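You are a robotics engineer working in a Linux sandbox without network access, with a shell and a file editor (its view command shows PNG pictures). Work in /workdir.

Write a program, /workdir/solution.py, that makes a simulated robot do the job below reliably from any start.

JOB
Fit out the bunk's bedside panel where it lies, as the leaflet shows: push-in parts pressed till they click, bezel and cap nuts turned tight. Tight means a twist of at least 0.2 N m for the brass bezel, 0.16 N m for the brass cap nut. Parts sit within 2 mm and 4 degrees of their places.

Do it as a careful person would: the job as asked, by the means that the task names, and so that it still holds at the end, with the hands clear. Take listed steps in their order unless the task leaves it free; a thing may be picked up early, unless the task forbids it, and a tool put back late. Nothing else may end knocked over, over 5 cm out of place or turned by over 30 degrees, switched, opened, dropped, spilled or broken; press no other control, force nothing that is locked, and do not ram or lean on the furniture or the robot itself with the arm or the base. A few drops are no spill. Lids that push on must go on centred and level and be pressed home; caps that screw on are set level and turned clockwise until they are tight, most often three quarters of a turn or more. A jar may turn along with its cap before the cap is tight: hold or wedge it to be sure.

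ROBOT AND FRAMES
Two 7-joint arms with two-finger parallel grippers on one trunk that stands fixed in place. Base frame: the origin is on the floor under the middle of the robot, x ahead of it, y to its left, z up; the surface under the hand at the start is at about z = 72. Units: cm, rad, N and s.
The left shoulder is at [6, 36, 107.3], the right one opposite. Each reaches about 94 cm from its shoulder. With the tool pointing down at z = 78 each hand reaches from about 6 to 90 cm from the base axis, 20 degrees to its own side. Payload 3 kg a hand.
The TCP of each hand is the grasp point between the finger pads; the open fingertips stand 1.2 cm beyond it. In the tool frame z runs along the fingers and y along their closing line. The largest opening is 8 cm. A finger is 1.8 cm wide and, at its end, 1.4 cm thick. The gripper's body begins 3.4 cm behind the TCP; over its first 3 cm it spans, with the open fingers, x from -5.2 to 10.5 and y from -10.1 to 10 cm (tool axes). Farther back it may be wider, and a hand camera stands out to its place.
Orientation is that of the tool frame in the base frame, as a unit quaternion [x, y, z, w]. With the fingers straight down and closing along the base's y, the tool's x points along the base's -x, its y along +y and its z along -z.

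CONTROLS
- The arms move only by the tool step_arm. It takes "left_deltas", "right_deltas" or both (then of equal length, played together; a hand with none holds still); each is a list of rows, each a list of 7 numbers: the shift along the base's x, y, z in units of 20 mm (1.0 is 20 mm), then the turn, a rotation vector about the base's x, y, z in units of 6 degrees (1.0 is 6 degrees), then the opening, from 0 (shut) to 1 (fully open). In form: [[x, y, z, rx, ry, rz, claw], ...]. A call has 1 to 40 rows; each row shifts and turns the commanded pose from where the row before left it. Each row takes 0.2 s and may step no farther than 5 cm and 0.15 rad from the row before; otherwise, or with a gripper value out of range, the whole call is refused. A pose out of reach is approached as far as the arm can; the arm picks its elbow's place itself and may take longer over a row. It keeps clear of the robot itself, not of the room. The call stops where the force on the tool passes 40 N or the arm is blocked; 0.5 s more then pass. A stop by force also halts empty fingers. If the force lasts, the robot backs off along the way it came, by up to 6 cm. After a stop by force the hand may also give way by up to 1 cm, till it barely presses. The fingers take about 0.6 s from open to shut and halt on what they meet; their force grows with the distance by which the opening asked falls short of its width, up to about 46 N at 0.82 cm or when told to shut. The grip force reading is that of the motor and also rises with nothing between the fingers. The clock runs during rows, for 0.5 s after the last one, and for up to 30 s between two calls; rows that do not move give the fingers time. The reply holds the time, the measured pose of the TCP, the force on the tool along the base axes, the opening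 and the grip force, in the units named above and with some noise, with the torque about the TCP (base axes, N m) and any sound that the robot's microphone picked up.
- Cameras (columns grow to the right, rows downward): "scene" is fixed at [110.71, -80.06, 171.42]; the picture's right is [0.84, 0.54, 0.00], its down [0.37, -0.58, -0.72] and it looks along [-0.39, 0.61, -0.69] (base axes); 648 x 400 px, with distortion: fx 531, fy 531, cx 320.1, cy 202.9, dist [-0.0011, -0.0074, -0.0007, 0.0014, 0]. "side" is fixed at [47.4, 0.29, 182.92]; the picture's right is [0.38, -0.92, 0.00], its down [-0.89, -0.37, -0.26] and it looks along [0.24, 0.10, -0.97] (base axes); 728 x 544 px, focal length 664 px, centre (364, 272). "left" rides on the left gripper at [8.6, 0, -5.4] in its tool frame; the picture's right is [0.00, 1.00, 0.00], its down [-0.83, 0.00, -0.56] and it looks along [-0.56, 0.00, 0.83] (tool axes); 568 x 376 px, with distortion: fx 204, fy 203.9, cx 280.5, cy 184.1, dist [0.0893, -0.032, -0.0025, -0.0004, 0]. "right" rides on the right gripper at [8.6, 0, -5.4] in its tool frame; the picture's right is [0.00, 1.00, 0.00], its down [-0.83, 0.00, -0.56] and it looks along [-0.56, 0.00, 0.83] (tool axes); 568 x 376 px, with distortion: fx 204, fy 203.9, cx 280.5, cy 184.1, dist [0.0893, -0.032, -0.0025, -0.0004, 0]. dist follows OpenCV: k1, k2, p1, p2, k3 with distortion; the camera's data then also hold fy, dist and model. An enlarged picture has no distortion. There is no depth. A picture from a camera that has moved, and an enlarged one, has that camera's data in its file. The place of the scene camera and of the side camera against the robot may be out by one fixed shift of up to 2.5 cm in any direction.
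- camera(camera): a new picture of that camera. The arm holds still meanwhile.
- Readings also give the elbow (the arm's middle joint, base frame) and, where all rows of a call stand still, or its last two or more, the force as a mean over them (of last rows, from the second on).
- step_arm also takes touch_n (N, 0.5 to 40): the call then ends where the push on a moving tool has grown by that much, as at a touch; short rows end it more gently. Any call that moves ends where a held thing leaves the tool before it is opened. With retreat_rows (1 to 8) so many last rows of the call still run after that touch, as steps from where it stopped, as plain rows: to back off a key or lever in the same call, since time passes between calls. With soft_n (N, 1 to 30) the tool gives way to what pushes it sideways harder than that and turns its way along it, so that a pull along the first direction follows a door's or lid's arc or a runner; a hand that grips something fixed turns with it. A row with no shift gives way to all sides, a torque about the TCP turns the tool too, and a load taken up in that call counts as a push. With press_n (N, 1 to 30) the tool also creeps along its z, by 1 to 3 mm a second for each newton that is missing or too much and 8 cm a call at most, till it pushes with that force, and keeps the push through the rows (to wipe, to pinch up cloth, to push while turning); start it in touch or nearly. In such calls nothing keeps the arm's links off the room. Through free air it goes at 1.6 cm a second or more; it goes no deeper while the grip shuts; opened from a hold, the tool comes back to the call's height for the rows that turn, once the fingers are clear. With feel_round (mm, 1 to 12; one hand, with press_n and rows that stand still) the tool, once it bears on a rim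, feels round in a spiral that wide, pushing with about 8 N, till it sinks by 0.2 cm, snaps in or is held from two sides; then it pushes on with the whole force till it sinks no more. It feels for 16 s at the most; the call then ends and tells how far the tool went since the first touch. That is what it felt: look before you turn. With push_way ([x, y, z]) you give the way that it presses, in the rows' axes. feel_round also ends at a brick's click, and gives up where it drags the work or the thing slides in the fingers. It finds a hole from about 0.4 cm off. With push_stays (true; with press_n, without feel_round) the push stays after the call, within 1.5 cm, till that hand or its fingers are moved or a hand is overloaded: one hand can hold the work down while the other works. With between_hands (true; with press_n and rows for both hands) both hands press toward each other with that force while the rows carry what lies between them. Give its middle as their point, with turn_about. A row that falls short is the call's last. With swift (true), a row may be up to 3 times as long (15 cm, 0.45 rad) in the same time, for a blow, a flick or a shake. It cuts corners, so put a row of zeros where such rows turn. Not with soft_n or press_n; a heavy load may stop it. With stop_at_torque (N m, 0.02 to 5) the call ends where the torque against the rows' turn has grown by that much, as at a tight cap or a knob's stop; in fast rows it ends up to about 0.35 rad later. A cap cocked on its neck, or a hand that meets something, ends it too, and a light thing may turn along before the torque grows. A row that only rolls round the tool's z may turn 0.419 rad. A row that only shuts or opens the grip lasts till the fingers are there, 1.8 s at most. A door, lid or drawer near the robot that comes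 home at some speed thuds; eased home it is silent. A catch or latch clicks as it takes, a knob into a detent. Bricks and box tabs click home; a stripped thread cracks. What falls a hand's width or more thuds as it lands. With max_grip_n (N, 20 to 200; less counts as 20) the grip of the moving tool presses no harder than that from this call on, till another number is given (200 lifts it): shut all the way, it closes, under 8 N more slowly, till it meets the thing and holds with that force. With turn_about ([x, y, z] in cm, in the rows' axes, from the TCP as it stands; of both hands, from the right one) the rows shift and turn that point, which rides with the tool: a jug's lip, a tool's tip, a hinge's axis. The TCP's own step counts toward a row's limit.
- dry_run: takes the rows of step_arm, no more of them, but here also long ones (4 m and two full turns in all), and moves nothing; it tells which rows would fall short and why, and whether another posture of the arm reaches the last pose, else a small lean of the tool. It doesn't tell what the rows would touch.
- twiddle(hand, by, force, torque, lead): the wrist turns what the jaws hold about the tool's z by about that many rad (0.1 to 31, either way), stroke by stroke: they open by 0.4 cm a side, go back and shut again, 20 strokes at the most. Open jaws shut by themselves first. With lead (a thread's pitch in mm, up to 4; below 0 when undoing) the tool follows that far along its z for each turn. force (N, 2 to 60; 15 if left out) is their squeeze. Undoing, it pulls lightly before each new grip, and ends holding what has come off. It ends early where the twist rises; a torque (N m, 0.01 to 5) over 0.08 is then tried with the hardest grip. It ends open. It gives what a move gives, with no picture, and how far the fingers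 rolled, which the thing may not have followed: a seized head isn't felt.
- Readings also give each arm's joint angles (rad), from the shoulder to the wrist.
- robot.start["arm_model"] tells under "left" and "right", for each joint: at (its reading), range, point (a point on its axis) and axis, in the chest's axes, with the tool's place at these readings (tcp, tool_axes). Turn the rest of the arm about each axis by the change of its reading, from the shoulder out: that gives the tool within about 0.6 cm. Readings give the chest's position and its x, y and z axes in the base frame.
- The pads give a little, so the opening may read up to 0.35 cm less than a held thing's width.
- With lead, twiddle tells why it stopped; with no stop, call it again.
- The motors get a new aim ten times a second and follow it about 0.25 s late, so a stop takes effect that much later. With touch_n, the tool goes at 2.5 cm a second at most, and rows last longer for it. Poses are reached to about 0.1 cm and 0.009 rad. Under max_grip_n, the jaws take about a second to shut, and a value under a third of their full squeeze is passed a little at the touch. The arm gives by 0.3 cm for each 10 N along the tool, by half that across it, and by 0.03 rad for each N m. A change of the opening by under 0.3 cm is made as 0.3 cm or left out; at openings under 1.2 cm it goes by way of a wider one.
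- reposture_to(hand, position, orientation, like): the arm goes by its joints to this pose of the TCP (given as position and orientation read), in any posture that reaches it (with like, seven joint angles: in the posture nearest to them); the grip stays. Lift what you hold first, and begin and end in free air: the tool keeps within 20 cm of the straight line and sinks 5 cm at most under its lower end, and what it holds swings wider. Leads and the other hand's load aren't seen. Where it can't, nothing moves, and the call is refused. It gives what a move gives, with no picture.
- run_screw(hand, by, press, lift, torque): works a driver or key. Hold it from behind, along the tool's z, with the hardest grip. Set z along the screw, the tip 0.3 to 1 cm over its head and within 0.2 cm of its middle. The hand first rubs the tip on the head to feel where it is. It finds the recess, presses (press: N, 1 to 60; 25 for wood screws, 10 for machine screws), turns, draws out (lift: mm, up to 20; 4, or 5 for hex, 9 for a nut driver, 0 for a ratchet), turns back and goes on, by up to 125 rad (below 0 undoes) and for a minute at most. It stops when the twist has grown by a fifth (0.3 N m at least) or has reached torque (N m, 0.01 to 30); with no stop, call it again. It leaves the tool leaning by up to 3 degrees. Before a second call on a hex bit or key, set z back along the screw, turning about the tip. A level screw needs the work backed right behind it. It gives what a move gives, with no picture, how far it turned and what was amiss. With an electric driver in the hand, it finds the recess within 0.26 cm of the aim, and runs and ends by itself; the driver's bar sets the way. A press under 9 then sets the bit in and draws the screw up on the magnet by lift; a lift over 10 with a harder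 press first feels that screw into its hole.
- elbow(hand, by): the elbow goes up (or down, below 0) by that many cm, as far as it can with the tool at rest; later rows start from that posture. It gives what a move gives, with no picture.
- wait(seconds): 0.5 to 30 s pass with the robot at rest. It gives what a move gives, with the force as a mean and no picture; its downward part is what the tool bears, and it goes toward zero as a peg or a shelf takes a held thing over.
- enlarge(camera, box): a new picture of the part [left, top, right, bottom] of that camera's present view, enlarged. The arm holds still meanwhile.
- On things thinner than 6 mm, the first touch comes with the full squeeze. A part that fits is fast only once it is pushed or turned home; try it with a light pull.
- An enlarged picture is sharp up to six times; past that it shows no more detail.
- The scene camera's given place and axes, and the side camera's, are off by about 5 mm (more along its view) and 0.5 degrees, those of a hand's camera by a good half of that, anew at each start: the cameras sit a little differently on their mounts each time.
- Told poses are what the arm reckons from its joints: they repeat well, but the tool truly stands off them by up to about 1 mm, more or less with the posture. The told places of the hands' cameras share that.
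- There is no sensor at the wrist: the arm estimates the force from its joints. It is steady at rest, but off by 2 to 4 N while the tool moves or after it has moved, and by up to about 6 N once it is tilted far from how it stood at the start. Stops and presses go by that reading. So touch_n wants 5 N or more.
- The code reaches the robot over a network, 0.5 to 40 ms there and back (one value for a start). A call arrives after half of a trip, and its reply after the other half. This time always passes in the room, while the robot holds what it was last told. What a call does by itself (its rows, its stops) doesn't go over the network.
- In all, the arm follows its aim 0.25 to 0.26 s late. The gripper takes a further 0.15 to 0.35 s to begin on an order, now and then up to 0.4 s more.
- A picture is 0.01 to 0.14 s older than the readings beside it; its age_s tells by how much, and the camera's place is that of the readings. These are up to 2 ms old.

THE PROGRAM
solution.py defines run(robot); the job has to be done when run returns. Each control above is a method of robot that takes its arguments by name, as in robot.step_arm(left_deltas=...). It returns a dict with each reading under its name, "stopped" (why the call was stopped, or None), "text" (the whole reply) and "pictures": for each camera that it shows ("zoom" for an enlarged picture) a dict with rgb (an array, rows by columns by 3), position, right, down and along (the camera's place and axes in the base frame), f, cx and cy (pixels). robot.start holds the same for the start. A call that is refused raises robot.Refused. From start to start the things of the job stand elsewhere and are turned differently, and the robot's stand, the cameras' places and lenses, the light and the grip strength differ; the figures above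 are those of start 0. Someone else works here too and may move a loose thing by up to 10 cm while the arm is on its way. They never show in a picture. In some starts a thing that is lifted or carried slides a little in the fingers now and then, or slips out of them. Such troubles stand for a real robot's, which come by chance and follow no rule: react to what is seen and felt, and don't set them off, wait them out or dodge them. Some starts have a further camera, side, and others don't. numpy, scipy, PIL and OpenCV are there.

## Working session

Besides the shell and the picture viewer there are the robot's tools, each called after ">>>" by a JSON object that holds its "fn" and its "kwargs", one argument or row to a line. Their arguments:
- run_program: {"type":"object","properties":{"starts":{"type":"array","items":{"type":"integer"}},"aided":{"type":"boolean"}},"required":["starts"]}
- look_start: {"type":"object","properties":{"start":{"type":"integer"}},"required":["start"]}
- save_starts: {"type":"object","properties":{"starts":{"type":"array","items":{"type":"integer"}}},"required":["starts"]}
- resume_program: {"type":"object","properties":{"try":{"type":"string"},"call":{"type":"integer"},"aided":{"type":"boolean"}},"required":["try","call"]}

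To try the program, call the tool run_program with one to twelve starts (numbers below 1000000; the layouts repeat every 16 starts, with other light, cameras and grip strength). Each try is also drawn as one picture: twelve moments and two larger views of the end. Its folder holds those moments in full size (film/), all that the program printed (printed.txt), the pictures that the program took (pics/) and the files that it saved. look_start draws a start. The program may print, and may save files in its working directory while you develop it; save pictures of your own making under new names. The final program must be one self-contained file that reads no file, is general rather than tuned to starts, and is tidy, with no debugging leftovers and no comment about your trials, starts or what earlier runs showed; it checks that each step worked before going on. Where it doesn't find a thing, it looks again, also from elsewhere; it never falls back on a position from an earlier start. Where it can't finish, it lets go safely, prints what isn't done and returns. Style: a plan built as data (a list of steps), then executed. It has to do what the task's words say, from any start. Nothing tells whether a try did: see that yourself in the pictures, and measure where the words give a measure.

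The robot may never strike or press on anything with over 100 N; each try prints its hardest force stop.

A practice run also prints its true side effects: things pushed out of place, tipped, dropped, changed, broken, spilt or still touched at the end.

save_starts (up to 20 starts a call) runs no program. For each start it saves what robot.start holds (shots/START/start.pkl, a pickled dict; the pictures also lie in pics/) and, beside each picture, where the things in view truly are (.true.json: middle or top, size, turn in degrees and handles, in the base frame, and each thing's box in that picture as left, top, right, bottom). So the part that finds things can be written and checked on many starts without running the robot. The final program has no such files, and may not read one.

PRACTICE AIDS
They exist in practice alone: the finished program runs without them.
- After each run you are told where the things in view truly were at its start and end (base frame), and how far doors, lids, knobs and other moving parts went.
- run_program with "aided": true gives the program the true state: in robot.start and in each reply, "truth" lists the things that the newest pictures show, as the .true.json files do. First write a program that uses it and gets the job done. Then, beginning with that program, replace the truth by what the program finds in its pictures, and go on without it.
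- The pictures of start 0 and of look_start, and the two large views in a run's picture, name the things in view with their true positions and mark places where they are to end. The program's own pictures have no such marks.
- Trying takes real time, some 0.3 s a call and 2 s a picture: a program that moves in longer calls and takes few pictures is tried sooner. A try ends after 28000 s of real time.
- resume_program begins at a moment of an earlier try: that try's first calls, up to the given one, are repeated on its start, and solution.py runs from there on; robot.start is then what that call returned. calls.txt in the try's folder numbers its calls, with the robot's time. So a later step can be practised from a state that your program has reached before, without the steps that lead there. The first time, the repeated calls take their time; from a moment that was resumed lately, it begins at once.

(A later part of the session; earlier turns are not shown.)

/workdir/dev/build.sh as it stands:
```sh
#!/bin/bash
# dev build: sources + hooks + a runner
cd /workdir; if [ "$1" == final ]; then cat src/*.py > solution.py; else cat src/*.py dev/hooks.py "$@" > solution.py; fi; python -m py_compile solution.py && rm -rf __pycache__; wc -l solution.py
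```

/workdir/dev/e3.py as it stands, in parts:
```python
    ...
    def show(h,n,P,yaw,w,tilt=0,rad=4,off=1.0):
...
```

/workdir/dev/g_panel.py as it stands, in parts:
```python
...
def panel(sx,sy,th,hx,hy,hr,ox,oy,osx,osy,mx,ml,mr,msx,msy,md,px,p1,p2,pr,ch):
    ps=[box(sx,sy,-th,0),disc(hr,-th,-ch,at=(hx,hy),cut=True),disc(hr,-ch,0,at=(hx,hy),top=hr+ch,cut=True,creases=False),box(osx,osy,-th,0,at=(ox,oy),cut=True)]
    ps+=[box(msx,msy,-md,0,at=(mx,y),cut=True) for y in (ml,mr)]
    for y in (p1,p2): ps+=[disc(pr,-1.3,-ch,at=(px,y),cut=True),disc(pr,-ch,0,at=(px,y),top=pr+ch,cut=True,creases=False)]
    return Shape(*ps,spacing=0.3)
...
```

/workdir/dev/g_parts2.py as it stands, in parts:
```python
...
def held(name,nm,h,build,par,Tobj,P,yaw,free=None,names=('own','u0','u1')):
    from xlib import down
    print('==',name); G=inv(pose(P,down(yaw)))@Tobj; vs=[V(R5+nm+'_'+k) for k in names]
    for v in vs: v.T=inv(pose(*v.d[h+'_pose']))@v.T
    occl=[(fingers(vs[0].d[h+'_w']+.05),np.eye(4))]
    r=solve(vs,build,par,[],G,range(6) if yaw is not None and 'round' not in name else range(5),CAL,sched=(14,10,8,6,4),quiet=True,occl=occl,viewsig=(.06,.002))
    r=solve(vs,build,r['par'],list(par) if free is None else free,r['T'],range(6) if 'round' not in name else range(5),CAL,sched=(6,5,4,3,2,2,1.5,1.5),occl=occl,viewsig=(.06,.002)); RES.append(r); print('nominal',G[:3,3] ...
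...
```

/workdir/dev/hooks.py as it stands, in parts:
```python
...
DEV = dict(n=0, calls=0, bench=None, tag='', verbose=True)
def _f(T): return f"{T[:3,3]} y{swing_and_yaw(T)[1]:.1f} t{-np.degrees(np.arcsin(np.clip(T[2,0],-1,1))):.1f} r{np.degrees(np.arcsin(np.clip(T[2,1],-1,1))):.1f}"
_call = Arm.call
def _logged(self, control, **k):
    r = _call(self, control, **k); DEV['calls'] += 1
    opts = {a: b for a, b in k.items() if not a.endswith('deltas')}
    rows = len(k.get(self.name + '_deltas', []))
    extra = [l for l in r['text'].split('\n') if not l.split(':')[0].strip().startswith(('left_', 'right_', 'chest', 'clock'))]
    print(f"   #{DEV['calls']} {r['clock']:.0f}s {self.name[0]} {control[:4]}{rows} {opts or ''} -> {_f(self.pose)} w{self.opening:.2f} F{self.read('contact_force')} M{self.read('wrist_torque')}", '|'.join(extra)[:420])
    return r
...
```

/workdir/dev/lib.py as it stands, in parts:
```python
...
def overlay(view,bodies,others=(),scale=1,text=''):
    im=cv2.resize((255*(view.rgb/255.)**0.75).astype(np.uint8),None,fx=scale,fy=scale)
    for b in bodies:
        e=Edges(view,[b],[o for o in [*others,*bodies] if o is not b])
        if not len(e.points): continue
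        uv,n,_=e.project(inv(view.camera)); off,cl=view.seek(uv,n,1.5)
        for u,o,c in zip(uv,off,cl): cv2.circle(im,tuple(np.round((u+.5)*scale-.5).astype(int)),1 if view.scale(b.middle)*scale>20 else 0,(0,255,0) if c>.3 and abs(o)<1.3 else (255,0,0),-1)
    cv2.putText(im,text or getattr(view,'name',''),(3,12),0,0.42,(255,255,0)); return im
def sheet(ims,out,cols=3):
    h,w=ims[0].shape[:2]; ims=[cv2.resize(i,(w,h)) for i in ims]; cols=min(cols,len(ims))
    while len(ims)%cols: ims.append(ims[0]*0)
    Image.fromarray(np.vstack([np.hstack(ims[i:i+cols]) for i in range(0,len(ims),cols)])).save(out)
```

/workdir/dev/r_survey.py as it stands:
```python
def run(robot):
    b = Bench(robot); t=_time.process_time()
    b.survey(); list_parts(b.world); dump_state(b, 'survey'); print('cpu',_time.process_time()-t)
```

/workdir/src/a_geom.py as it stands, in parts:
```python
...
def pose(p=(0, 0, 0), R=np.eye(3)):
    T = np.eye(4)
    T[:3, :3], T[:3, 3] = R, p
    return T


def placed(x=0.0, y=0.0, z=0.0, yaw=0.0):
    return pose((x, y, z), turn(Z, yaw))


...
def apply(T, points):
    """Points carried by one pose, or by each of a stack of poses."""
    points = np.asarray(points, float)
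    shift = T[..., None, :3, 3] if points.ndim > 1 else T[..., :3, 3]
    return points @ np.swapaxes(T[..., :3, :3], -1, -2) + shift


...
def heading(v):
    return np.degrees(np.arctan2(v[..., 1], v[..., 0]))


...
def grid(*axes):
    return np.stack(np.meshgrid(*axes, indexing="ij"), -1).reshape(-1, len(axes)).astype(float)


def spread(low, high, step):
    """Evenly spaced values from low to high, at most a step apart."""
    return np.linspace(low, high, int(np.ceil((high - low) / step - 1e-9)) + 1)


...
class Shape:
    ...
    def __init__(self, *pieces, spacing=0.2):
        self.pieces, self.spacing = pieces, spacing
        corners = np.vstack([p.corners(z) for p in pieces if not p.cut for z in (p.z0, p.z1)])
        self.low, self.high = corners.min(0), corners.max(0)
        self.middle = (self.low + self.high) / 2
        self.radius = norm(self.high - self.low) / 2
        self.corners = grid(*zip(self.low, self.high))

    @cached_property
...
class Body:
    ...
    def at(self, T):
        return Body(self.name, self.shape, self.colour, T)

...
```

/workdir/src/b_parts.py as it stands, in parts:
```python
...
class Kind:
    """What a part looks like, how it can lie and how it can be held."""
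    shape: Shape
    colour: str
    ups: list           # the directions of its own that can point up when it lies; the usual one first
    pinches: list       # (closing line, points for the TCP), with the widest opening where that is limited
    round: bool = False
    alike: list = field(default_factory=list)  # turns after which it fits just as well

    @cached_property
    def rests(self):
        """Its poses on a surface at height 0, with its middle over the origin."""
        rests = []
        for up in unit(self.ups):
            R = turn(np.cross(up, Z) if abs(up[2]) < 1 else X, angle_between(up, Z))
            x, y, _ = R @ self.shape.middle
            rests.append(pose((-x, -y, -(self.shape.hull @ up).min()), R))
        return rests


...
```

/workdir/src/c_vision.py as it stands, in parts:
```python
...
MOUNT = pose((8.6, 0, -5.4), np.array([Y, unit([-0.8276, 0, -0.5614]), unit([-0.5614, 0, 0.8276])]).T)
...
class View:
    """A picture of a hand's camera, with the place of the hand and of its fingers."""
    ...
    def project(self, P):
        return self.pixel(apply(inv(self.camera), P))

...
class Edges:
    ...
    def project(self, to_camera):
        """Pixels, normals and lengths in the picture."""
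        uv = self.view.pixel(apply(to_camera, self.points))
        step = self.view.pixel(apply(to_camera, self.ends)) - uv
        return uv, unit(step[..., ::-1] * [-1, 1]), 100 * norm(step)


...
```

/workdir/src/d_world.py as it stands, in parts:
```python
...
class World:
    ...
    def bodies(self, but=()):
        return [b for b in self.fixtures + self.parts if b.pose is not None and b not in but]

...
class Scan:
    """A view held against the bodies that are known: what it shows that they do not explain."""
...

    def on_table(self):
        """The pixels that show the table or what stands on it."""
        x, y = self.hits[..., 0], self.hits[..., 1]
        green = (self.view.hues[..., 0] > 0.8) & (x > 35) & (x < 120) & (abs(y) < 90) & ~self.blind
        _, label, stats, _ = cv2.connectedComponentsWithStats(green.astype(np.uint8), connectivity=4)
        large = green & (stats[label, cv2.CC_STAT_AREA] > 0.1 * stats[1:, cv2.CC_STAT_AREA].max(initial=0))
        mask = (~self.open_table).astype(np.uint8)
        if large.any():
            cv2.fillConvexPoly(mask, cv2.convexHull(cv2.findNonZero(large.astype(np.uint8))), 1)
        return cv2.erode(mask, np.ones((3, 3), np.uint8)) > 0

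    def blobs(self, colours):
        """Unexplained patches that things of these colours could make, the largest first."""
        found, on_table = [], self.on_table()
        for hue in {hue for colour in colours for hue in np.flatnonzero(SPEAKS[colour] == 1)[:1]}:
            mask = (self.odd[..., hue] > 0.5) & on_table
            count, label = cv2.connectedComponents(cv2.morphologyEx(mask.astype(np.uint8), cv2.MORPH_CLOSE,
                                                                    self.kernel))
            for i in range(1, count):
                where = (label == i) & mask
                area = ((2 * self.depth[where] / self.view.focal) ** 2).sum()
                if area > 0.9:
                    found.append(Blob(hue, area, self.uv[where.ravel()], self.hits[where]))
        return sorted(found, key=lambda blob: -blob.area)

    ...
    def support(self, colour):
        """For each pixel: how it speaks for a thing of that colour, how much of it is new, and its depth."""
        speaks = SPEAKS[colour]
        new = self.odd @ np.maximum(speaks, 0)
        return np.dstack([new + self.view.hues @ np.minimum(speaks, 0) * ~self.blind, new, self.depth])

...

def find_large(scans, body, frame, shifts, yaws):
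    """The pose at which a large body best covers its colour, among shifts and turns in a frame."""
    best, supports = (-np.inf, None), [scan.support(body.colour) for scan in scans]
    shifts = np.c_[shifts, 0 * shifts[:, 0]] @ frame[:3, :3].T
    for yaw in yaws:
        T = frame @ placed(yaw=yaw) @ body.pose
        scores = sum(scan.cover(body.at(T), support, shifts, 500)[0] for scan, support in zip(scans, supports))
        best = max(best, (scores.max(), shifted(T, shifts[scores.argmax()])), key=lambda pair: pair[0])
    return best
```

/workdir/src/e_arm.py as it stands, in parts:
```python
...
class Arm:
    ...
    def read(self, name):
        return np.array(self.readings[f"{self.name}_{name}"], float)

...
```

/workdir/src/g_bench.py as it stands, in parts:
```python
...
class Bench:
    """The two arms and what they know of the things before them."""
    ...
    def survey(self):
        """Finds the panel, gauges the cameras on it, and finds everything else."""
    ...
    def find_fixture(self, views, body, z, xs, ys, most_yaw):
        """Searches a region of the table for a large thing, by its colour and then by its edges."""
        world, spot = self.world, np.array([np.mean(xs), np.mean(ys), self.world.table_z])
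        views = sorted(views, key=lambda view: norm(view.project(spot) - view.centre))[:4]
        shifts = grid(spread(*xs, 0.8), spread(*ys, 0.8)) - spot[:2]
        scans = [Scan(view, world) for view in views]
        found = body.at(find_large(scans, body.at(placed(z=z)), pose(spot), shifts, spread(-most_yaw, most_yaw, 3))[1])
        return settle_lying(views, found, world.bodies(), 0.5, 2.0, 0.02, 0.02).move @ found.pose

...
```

>>> {"fn": "run_program", "kwargs": {
  "starts": [0,1]
}}

```text
start 0: the program crashed; ended at 62 s after 31 calls; force stops 0; side effects: none; picture: runs/007_start0/film.png
truly, at the start (base frame, cm): opal lens middle [58.6, 42.6, 72.6], turned -104.0 degrees; ledge board middle [83.4, 38.5, 74.9], turned -90.0 degrees; book bar middle [56.7, 7.1, 72.5], turned 81.0 degrees; light can middle [67.7, 53.1, 73.9], turned -85.0 degrees; lamp module middle [90.2, 36.6, 73.4], turned 118.0 degrees; brass bezel middle [58.5, 33.9, 73.5], turned -46.0 degrees; mounting frame middle [63.4, -19.8, 73.7], turned 95.0 degrees; rocker insert middle [88.7, -9.1, 72.8], turned 8.0 degrees; charging insert middle [56.7, -28.8, 73.0], turned 135.0 degrees; dimmer insert middle [87.4, -22.7, 73.2], turned 33.0 degrees; switch cover middle [65.4, -34.6, 72.6], turned -88.0 degrees; dimmer knob middle [56.8, -36.3, 72.8], turned 116.0 degrees; left ledge bracket middle [75.9, 43.5, 76.7], turned -90.0 degrees; brass cap nut middle [85.6, -29.9, 72.9], turned 103.0 degrees; right ledge bracket middle [75.9, 33.5, 76.7], turned -90.0 degrees; brass cap nut middle [55.3, -9.9, 72.9], turned 173.0 degrees
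truly, at the end (base frame, cm): opal lens middle [58.6, 42.6, 72.6], turned -104.0 degrees; ledge board middle [83.4, 38.5, 74.9], turned -90.0 degrees; book bar middle [56.7, 7.1, 72.5], turned 81.0 degrees; light can middle [67.7, 53.1, 73.9], turned -85.0 degrees; lamp module middle [90.2, 36.6, 73.4], turned 118.0 degrees; brass bezel middle [58.5, 33.9, 73.5], turned -46.0 degrees; mounting frame middle [63.4, -19.8, 73.7], turned 95.0 degrees; rocker insert middle [88.7, -9.1, 72.8], turned 8.0 degrees; charging insert middle [56.7, -28.8, 73.0], turned 135.0 degrees; dimmer insert middle [87.4, -22.7, 73.2], turned 33.0 degrees; switch cover middle [65.4, -34.6, 72.6], turned -88.0 degrees; dimmer knob middle [56.8, -36.3, 72.8], turned 116.0 degrees; left ledge bracket middle [75.9, 43.5, 76.7], turned -90.0 degrees; brass cap nut middle [85.6, -29.9, 72.9], turned 103.0 degrees; right ledge bracket middle [75.9, 33.5, 76.7], turned -90.0 degrees; brass cap nut middle [55.3, -9.9, 72.9], turned 173.0 degrees
s z of: [3.142, -3.316]
   #26 v011 l zoom1.0 
   #27 49s l step12  -> [70.06  6.58 94.15] y-150.0 t-9.7 r-0.4 w8.00 F[-1.1  2.   1.3] M[-0.19 -0.26 -0.07] left joints allow a turn about the tool's z of: [1.92, -4.712]
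   #28 v012 l zoom1.0 
      fit ['panel'] views[1, 2, 9, 10, 11, 12] shift[-0.09 -0.08  0.03] turn[0.   0.   0.01] q0.92 len7579 [ 0.08 -0.15 -0.23]
      fit ['panel'] views[1, 2, 9, 10, 11, 12] shift[ 0.  0. -0.] turn[ 0.  0. -0.] q0.92 len7643 [ 0.01 -0.    0.  ]
      fit ['leaflet'] views[9, 5, 2, 10] shift[0.65 0.28 0.01] turn[ 0.   0.  -1.8] q0.86 len1430 
      fit ['rack'] views[1, 9, 7, 2] shift[-0.17 -0.04 -0.01] turn[0.   0.   3.04] q0.74 len1504 
      fit ['peg block'] views[4, 11, 5, 3] shift[ 0.2   0.39 -0.  ] turn[-0.    0.   -0.11] q0.77 len915 
   #29 62s l step23  -> [ 70.08  19.96 100.04] y0.2 t-14.9 r0.3 w8.00 F[-2.5 -0.4  1.7] M[ 0.   -0.25  0.  ] left joints allow a turn about the tool's z of: [4.363, -1.92]
   #30 v013 l zoom1.0 
   #31 v014 l zoom6.3 
Traceback (most recent call last):
  File "solution.py", line 1601, in run
    b.survey(); list_parts(b.world); dump_state(b, 'survey'); print('cpu',_time.process_time()-t)
    ~~~~~~~~^^
  File "solution.py", line 1475, in survey
    self.take_stock(self.look_from(arm, lookout), steepest=50)
    ~~~~~~~~~~~~~~~^^^^^^^^^^^^^^^^^^^^^^^^^^^^^^^^^^^^^^^^^^^
  File "solution.py", line 1523, in take_stock
    match = blob and identify(close, blob, {part.name for part in world.loose()})
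                     ~~~~~~~~^^^^^^^^^^^^^^^^^^^^^^^^^^^^^^^^^^^^^^^^^^^^^^^^^^^^
  File "solution.py", line 1575, in identify
    m = _identify(scan, blob, names); DEV['verbose'] = True
  File "solution.py", line 919, in identify
    for match in candidates(scan, blob, name)]
                 ~~~~~~~~~~^^^^^^^^^^^^^^^^^^
  File "solution.py", line 883, in candidates
    for z, (i, rest) in itertools.product(blob.levels(scan.world), enumerate(kind.rests)):
                                          ~~~~~~~~~~~^^^^^^^^^^^^
  File "solution.py", line 856, in levels
    return [world.table_z] * (sum(shares) < 0.9) + [z for z, share in zip(tops, shares) if share > 0.3]
           ~~~~~~~~~~~~~~~~^~~~~~~~~~~~~~~~~~~~~
TypeError: can't multiply sequence by non-int of type 'numpy.bool'

start 1: the program crashed; ended at 62 s after 30 calls; force stops 0; side effects: none; picture: runs/007_start1/film.png
truly, at the start (base frame, cm): opal lens middle [58.5, 49.0, 72.6], turned -79.0 degrees; ledge board middle [83.4, 48.5, 74.9], turned -90.0 degrees; book bar middle [55.5, 16.1, 72.5], turned -84.0 degrees; light can middle [61.8, 40.4, 73.9], turned -118.0 degrees; lamp module middle [67.8, 55.6, 73.4], turned 9.0 degrees; brass bezel middle [93.2, 45.5, 73.5], turned 28.0 degrees; mounting frame middle [57.5, -14.7, 73.7], turned 84.0 degrees; rocker insert middle [65.1, -35.4, 72.8], turned 107.0 degrees; charging insert middle [73.0, -19.3, 73.0], turned 87.0 degrees; dimmer insert middle [64.4, -29.3, 73.2], turned -94.0 degrees; switch cover middle [68.6, -9.4, 72.6], turned -122.0 degrees; dimmer knob middle [64.3, -20.4, 72.8], turned 38.0 degrees; left ledge bracket middle [75.9, 53.5, 76.7], turned -90.0 degrees; brass cap nut middle [69.0, -25.6, 72.9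], turned -91.0 degrees; right ledge bracket middle [75.9, 43.5, 76.7], turned -90.0 degrees; brass cap nut middle [59.7, -4.9, 72.9], turned -109.0 degrees
truly, at the end (base frame, cm): opal lens middle [58.5, 49.0, 72.6], turned -79.0 degrees; ledge board middle [83.4, 48.5, 74.9], turned -90.0 degrees; book bar middle [55.5, 16.1, 72.5], turned -84.0 degrees; light can middle [61.8, 40.4, 73.9], turned -118.0 degrees; lamp module middle [67.8, 55.6, 73.4], turned 9.0 degrees; brass bezel middle [93.2, 45.5, 73.5], turned 28.0 degrees; mounting frame middle [57.5, -14.7, 73.7], turned 84.0 degrees; rocker insert middle [65.1, -35.4, 72.8], turned 107.0 degrees; charging insert middle [73.0, -19.3, 73.0], turned 87.0 degrees; dimmer insert middle [64.4, -29.3, 73.2], turned -94.0 degrees; switch cover middle [68.6, -9.4, 72.6], turned -122.0 degrees; dimmer knob middle [64.3, -20.4, 72.8], turned 38.0 degrees; left ledge bracket middle [75.9, 53.5, 76.7], turned -90.0 degrees; brass cap nut middle [69.0, -25.6, 72.9], turned -91.0 degrees; right ledge bracket middle [75.9, 43.5, 76.7], turned -90.0 degrees; brass cap nut middle [59.7, -4.9, 72.9], turned -109.0 degrees
.316]
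   #25 v011 l zoom1.0 
   #26 49s l step12  -> [69.85 16.65 94.15] y-141.8 t-10.1 r-0.3 w8.00 F[ 0.5  0.  -0.9] M[ 0.01  0.1  -0.14] left joints allow a turn about the tool's z of: [2.094, -4.712]
   #27 v012 l zoom1.0 
      fit ['panel'] views[1, 2, 9, 10, 11, 12] shift[ 0.23 -0.06  0.07] turn[-0.   -0.   -0.04] q0.91 len8099 [-0.13  0.28  0.13]
      fit ['panel'] views[1, 2, 9, 10, 11, 12] shift[-0.    0.    0.01] turn[-0. -0.  0.] q0.91 len7977 [ 0.    0.01 -0.  ]
      fit ['leaflet'] views[2, 10, 5, 9] shift[-0.38  0.5  -0.  ] turn[-0.   -0.    4.77] q0.34 len1422 
      fit ['rack'] views[1, 9, 7, 2] shift[-0.11  0.07 -0.  ] turn[0.   0.   3.06] q0.73 len1437 
      fit ['peg block'] views[4, 11, 5, 3] shift[ 0.21  0.3  -0.01] turn[-0.   -0.    0.03] q0.80 len939 
   #28 62s l step22  -> [ 70.03  19.97 100.03] y-0.0 t-14.9 r0.3 w8.00 F[-1.6 -0.3  1.7] M[ 0.13 -0.17  0.09] left joints allow a turn about the tool's z of: [4.363, -1.92]
   #29 v013 l zoom1.0 
   #30 v014 l zoom6.0 
Traceback (most recent call last):
  File "solution.py", line 1601, in run
    b.survey(); list_parts(b.world); dump_state(b, 'survey'); print('cpu',_time.process_time()-t)
    ~~~~~~~~^^
  File "solution.py", line 1475, in survey
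    self.take_stock(self.look_from(arm, lookout), steepest=50)
    ~~~~~~~~~~~~~~~^^^^^^^^^^^^^^^^^^^^^^^^^^^^^^^^^^^^^^^^^^^
  File "solution.py", line 1523, in take_stock
    match = blob and identify(close, blob, {part.name for part in world.loose()})
                     ~~~~~~~~^^^^^^^^^^^^^^^^^^^^^^^^^^^^^^^^^^^^^^^^^^^^^^^^^^^^
  File "solution.py", line 1575, in identify
    m = _identify(scan, blob, names); DEV['verbose'] = True
  File "solution.py", line 919, in identify
    for match in candidates(scan, blob, name)]
                 ~~~~~~~~~~^^^^^^^^^^^^^^^^^^
  File "solution.py", line 883, in candidates
    for z, (i, rest) in itertools.product(blob.levels(scan.world), enumerate(kind.rests)):
                                          ~~~~~~~~~~~^^^^^^^^^^^^
  File "solution.py", line 856, in levels
    return [world.table_z] * (sum(shares) < 0.9) + [z for z, share in zip(tops, shares) if share > 0.3]
           ~~~~~~~~~~~~~~~~^~~~~~~~~~~~~~~~~~~~~
TypeError: can't multiply sequence by non-int of type 'numpy.bool'
```

```bash
cd /workdir && python - <<'E'
p='src/d_world.py'; s=open(p).read()
s=s.replace("return [world.table_z] * (sum(shares) < 0.9) + [z for z, share in zip(tops, shares) if share > 0.3]","return [z for z, share in zip([*tops, world.table_z], [*shares, 1.2 - sum(shares)]) if share > 0.3]")
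open(p,'w').write(s)
p='dev/hooks.py'; s=open(p).read()
s=s.replace("def _f(T)","""_print = print
_logf = open('log.txt', 'w', buffering=1)
def log(*a): _print(*a, file=_logf)
def print(*a): _print(*a); log(*a)
def _f(T)""")
head,tail=s.split("def _f(T)")
tail=tail.replace("print(","log(").replace("l.split(':')[0].strip().startswith(('left_', 'right_', 'chest', 'clock'))","l.split(':')[0].strip().startswith(('left_', 'right_', 'chest', 'clock', 'left joints', 'right joints'))")
open(p,'w').write(head+"def _f(T)"+tail)
E
cat >> dev/lib.py <<'E'
def load_view(run,n,mount=None):
    """a saved view of a run, with the world as the program believed it then"""
    f=glob.glob(f'/workdir/runs/{run}*/v{n:03d}.pkl')[0]; d=pickle.load(open(f,'rb'))
    arm=SimpleNamespace(name=d['arm'],mount=d['mount'] if mount is None else mount,opening=d['opening'],told_offset=np.zeros(3),table_rgb=d['table_rgb'],grip=d['grip'])
    cam=d['tool']@MOUNT
    v=View(dict(rgb=np.array(Image.open(f[:-4]+'.png').convert('RGB')),f=d['focal'],cx=d['centre'][0]+.5,cy=d['centre'][1],position=cam[:3,3],right=cam[:3,0],down=cam[:3,1],along=cam[:3,2]),arm)
    v.name=f"{run} v{n} {d['tag']}"; v.d=d; w=World(); w.table_z=d['table_z']
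    for k,T in d['fixtures'].items(): getattr(w,k).pose=T
    for p,(T,fit) in zip(w.parts,d['parts']): p.pose,p.fitted=T,fit
    v.held=None if d['held'] is None else w.parts[d['held']]
    if v.held: v.held.pose=v.tool@d['grip']
    return v,w
E
cat > dev/show.py <<'E'
"""python show.py run cols n n n ... : saved views with the believed world drawn in"""
from lib import *
ims=[]
for a in sys.argv[3:]:
    run,n=(a.split(':') if ':' in a else (sys.argv[1],a)); raw=n.endswith('r'); n=int(n.rstrip('r'))
    v,w=load_view(run,n); ims.append(overlay(v,[] if raw else w.bodies()))
sheet(ims,'/tmp/a.png',int(sys.argv[2]))
E
cd dev; python - <<'E'
from lib import *
v13,w=load_view('007_start1',13); ims=[]
mr=load_view('007_start1',9)[0]
for n in (2,10,9,13):
    v,_=load_view('007_start1',n,v13.arm.mount); ims.append(overlay(v,w.fixtures))
sheet(ims,'/tmp/a.png',2); print(w.leaflet.pose)
E
```

```text
[[ 0.96   0.279 -0.    99.649]
 [-0.279  0.96   0.    27.522]
 [ 0.    -0.     1.    71.967]
 [ 0.     0.     0.     1.   ]]
```

View /tmp/a.png

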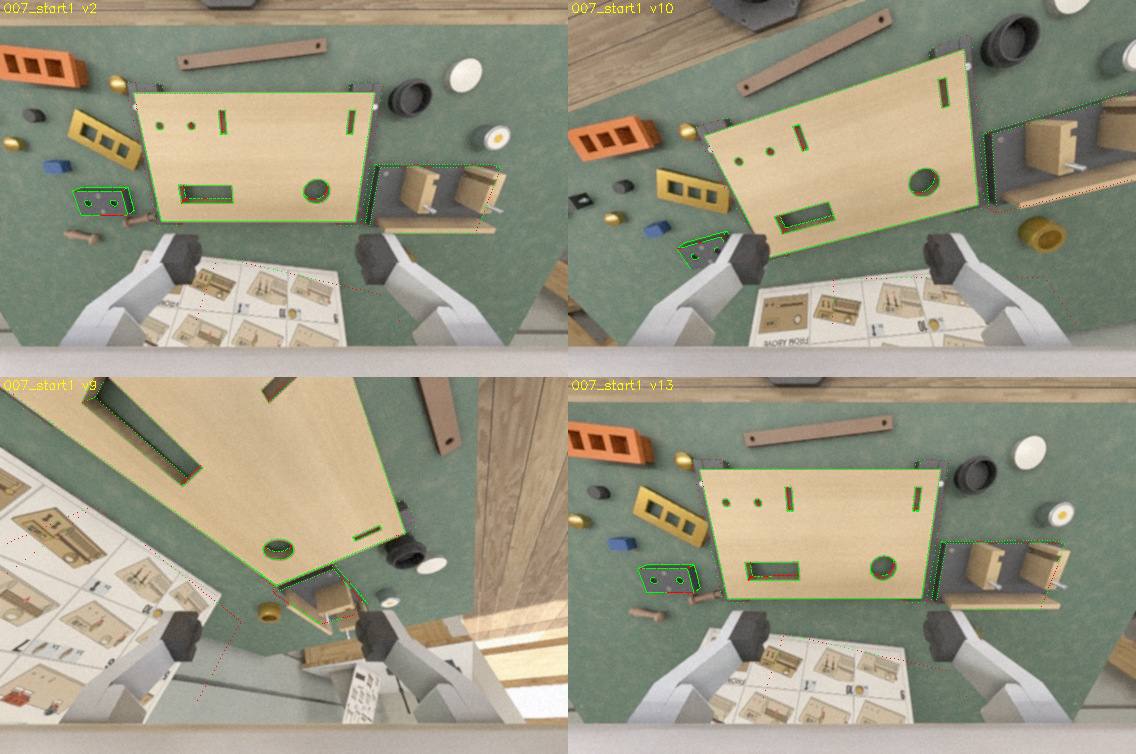

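```bash
cd /workdir && python - <<'E'
p='src/d_world.py'; s=open(p).read()
s=s.replace('''    def on_table(self):''','''    @cached_property
    def on_table(self):''').replace("found, on_table = [], self.on_table()","found = []").replace("> 0.5) & on_table","> 0.5) & self.on_table")
s=s.replace('''        new = self.odd @ np.maximum(speaks, 0)
''','''        new = self.odd @ np.maximum(speaks, 0) * self.on_table
''')
open(p,'w').write(s)
E
cd dev; cat > t_leaf.py <<'E'
from lib import *
ims=[]
for run in sys.argv[1:]:
    vs=[load_view(run,n)[0] for n in range(1,13)]; v13,w=load_view(run,13); mounts={'left':v13.arm.mount,'right':load_view(run,9)[0].arm.mount}
    st=glob.glob(f'/workdir/runs/{run}*/survey.state')
    if st: mounts={a['name']:a['mount'] for a in pickle.load(open(st[0],'rb'))['arms']}
    rgb={'left':v13.arm.table_rgb,'right':vs[5].arm.table_rgb}
    for v in vs: v.arm.mount=mounts[v.arm.name]; v.arm.table_rgb=rgb[v.arm.name]
    b=Bench.__new__(Bench); b.world=w; w.leaflet.pose=None
    for p in w.parts: p.pose=None
    y=w.panel.pose[1,3]; t=time.time()
    w.leaflet.pose=b.find_fixture(vs,w.leaflet,0,(86,106),(y-14,y+14),27); print(run,w.leaflet.pose[:3,3]-[0,y,0],heading(w.leaflet.pose[:3,0]),time.time()-t)
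    ims+=[overlay(vs[i],[w.leaflet]) for i in (1,3,8,9)]
sheet(ims,'/tmp/a.png',4)
E
python t_leaf.py 007_start0 007_start1
```

```text
007_start0 [93.821  1.913 72.034] 1.2545403877611254 2.792037010192871
007_start1 [99.349  1.927 71.968] -21.70016129170308 2.601088285446167
```

View /tmp/a.png

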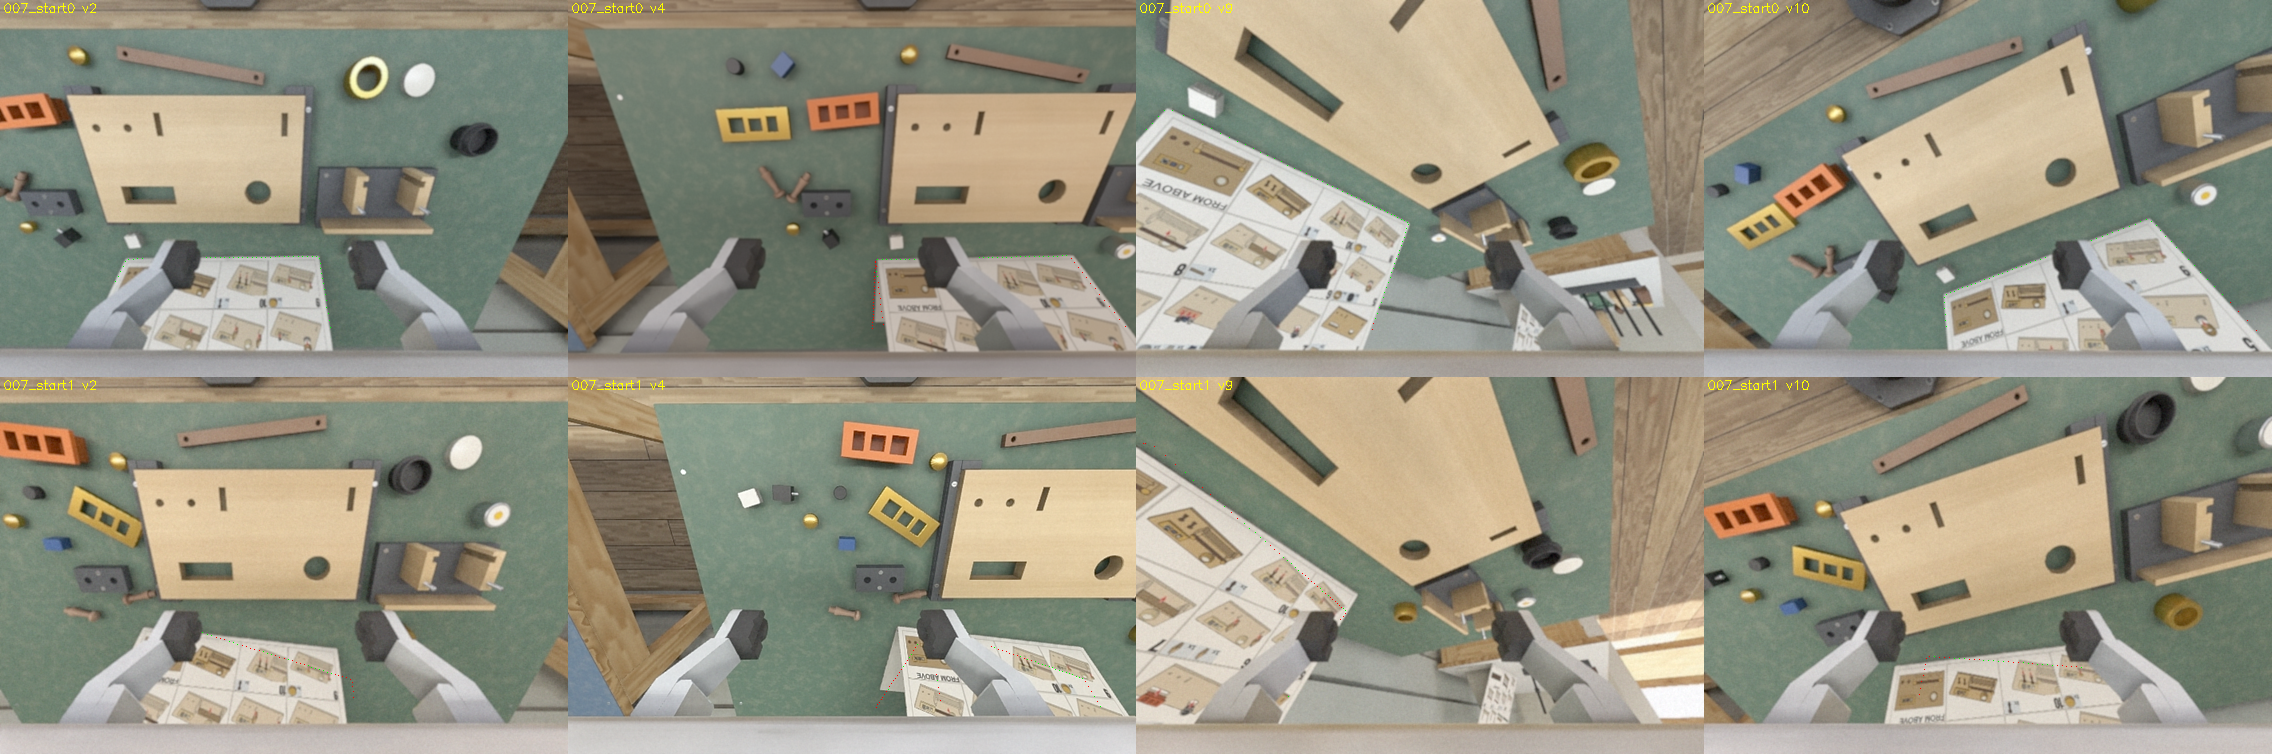

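```bash
cd /workdir && python - <<'E'
p='src/a_geom.py'; s=open(p).read()
s=s.replace('''        corners = np.vstack([p.corners(z) for p in pieces if not p.cut for z in (p.z0, p.z1)])
        self.low, self.high = corners.min(0), corners.max(0)
''','''        self.corners = np.vstack([p.corners(z) for p in pieces if not p.cut for z in (p.z0, p.z1)])
        self.low, self.high = self.corners.min(0), self.corners.max(0)
''').replace('''        self.corners = grid(*zip(self.low, self.high))
''','')
open(p,'w').write(s)
p='src/d_world.py'; s=open(p).read()
i=s.index('def find_large')
s=s[:i]+'''def find_large(scans, body, z, xs, ys, yaws):
    """The pose within these bounds at which the outline of a large body takes in most of its colour."""
    supports = [cv2.pyrDown(scan.support(body.colour)[..., 0]) for scan in scans]

    def taken_in(place):
        corners, total = apply(placed(*place[:2], z, place[2]), body.shape.corners), 0
        for scan, support in zip(scans, supports):
            outline = cv2.convexHull(np.clip(4 * scan.view.project(corners), -1e5, 1e5).astype(np.int32))
            total += np.vdot(cv2.fillConvexPoly(np.zeros_like(support), outline, 1, shift=4), support)
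        return total

    best = max(grid(spread(*xs, 2), spread(*ys, 2), spread(*yaws, 6)), key=taken_in)
    for size in (1, 1, 0.5, 0.5, 0.25):
        best = max(best + size * grid([0, -1, 1], [0, -1, 1], [0, -3, 3]), key=taken_in)
    return placed(*best[:2], z, best[2])
'''
open(p,'w').write(s)
p='src/g_bench.py'; s=open(p).read()
s=s.replace('''        shifts = grid(spread(*xs, 0.8), spread(*ys, 0.8)) - spot[:2]
        scans = [Scan(view, world) for view in views]
        found = body.at(find_large(scans, body.at(placed(z=z)), pose(spot), shifts, spread(-most_yaw, most_yaw, 3))[1])
''','''        scans = [Scan(view, world) for view in views]
        found = body.at(find_large(scans, body, world.table_z + z, xs, ys, (-most_yaw, most_yaw)))
''')
open(p,'w').write(s)
E
cd dev; python t_leaf.py 007_start0 007_start1; ./build.sh dev/r_survey.py
```

```text
007_start0 [93.833  1.901 72.032] 1.2709650882105696 0.7873744964599609
007_start1 [94.986 -4.077 71.965] -7.764869134873604 0.766334056854248
1610 solution.py
```

>>> {"fn": "run_program", "kwargs": {
  "starts": [0,1]
}}

```text
start 0: the program ran to its end; ended at 102 s after 67 calls; force stops 0; side effects: none; picture: runs/008_start0/film.png
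truly, at the start (base frame, cm): opal lens middle [58.6, 42.6, 72.6], turned -104.0 degrees; ledge board middle [83.4, 38.5, 74.9], turned -90.0 degrees; book bar middle [56.7, 7.1, 72.5], turned 81.0 degrees; light can middle [67.7, 53.1, 73.9], turned -85.0 degrees; lamp module middle [90.2, 36.6, 73.4], turned 118.0 degrees; brass bezel middle [58.5, 33.9, 73.5], turned -46.0 degrees; mounting frame middle [63.4, -19.8, 73.7], turned 95.0 degrees; rocker insert middle [88.7, -9.1, 72.8], turned 8.0 degrees; charging insert middle [56.7, -28.8, 73.0], turned 135.0 degrees; dimmer insert middle [87.4, -22.7, 73.2], turned 33.0 degrees; switch cover middle [65.4, -34.6, 72.6], turned -88.0 degrees; dimmer knob middle [56.8, -36.3, 72.8], turned 116.0 degrees; left ledge bracket middle [75.9, 43.5, 76.7], turned -90.0 degrees; brass cap nut middle [85.6, -29.9, 72.9], turned 103.0 degrees; right ledge bracket middle [75.9, 33.5, 76.7], turned -90.0 degrees; brass cap nut middle [55.3, -9.9, 72.9], turned 173.0 degrees
truly, at the end (base frame, cm): opal lens middle [58.6, 42.6, 72.6], turned -104.0 degrees; ledge board middle [83.4, 38.5, 74.9], turned -90.0 degrees; book bar middle [56.7, 7.1, 72.5], turned 81.0 degrees; light can middle [67.7, 53.1, 73.9], turned -85.0 degrees; lamp module middle [90.2, 36.6, 73.4], turned 118.0 degrees; brass bezel middle [58.5, 33.9, 73.5], turned -46.0 degrees; mounting frame middle [63.4, -19.8, 73.7], turned 95.0 degrees; rocker insert middle [88.7, -9.1, 72.8], turned 8.0 degrees; charging insert middle [56.7, -28.8, 73.0], turned 135.0 degrees; dimmer insert middle [87.4, -22.7, 73.2], turned 33.0 degrees; switch cover middle [65.4, -34.6, 72.6], turned -88.0 degrees; dimmer knob middle [56.8, -36.3, 72.8], turned 116.0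 degrees; left ledge bracket middle [75.9, 43.5, 76.7], turned -90.0 degrees; brass cap nut middle [85.6, -29.9, 72.9], turned 103.0 degrees; right ledge bracket middle [75.9, 33.5, 76.7], turned -90.0 degrees; brass cap nut middle [55.3, -9.9, 72.9], turned 173.0 degrees
cpu 43.691559133

start 1: the program ran to its end; ended at 105 s after 72 calls; force stops 0; side effects: none; picture: runs/008_start1/film.png
truly, at the start (base frame, cm): opal lens middle [58.5, 49.0, 72.6], turned -79.0 degrees; ledge board middle [83.4, 48.5, 74.9], turned -90.0 degrees; book bar middle [55.5, 16.1, 72.5], turned -84.0 degrees; light can middle [61.8, 40.4, 73.9], turned -118.0 degrees; lamp module middle [67.8, 55.6, 73.4], turned 9.0 degrees; brass bezel middle [93.2, 45.5, 73.5], turned 28.0 degrees; mounting frame middle [57.5, -14.7, 73.7], turned 84.0 degrees; rocker insert middle [65.1, -35.4, 72.8], turned 107.0 degrees; charging insert middle [73.0, -19.3, 73.0], turned 87.0 degrees; dimmer insert middle [64.4, -29.3, 73.2], turned -94.0 degrees; switch cover middle [68.6, -9.4, 72.6], turned -122.0 degrees; dimmer knob middle [64.3, -20.4, 72.8], turned 38.0 degrees; left ledge bracket middle [75.9, 53.5, 76.7], turned -90.0 degrees; brass cap nut middle [69.0, -25.6, 72.9], turned -91.0 degrees; right ledge bracket middle [75.9, 43.5, 76.7], turned -90.0 degrees; brass cap nut middle [59.7, -4.9, 72.9], turned -109.0 degrees
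truly, at the end (base frame, cm): opal lens middle [58.5, 49.0, 72.6], turned -79.0 degrees; ledge board middle [83.4, 48.5, 74.9], turned -90.0 degrees; book bar middle [55.5, 16.1, 72.5], turned -84.0 degrees; light can middle [61.8, 40.4, 73.9], turned -118.0 degrees; lamp module middle [67.8, 55.6, 73.4], turned 9.0 degrees; brass bezel middle [93.2, 45.5, 73.5], turned 28.0 degrees; mounting frame middle [57.5, -14.7, 73.7], turned 84.0 degrees; rocker insert middle [65.1, -35.4, 72.8], turned 107.0 degrees; charging insert middle [73.0, -19.3, 73.0], turned 87.0 degrees; dimmer insert middle [64.4, -29.3, 73.2], turned -94.0 degrees; switch cover middle [68.6, -9.4, 72.6], turned -122.0 degrees; dimmer knob middle [64.3, -20.4, 72.8], turned 38.0 degrees; left ledge bracket middle [75.9, 53.5, 76.7], turned -90.0 degrees; brass cap nut middle [69.0, -25.6, 72.9], turned -91.0 degrees; right ledge bracket middle [75.9, 43.5, 76.7], turned -90.0 degrees; brass cap nut middle [59.7, -4.9, 72.9], turned -109.0 degrees
cpu 44.093425926
```

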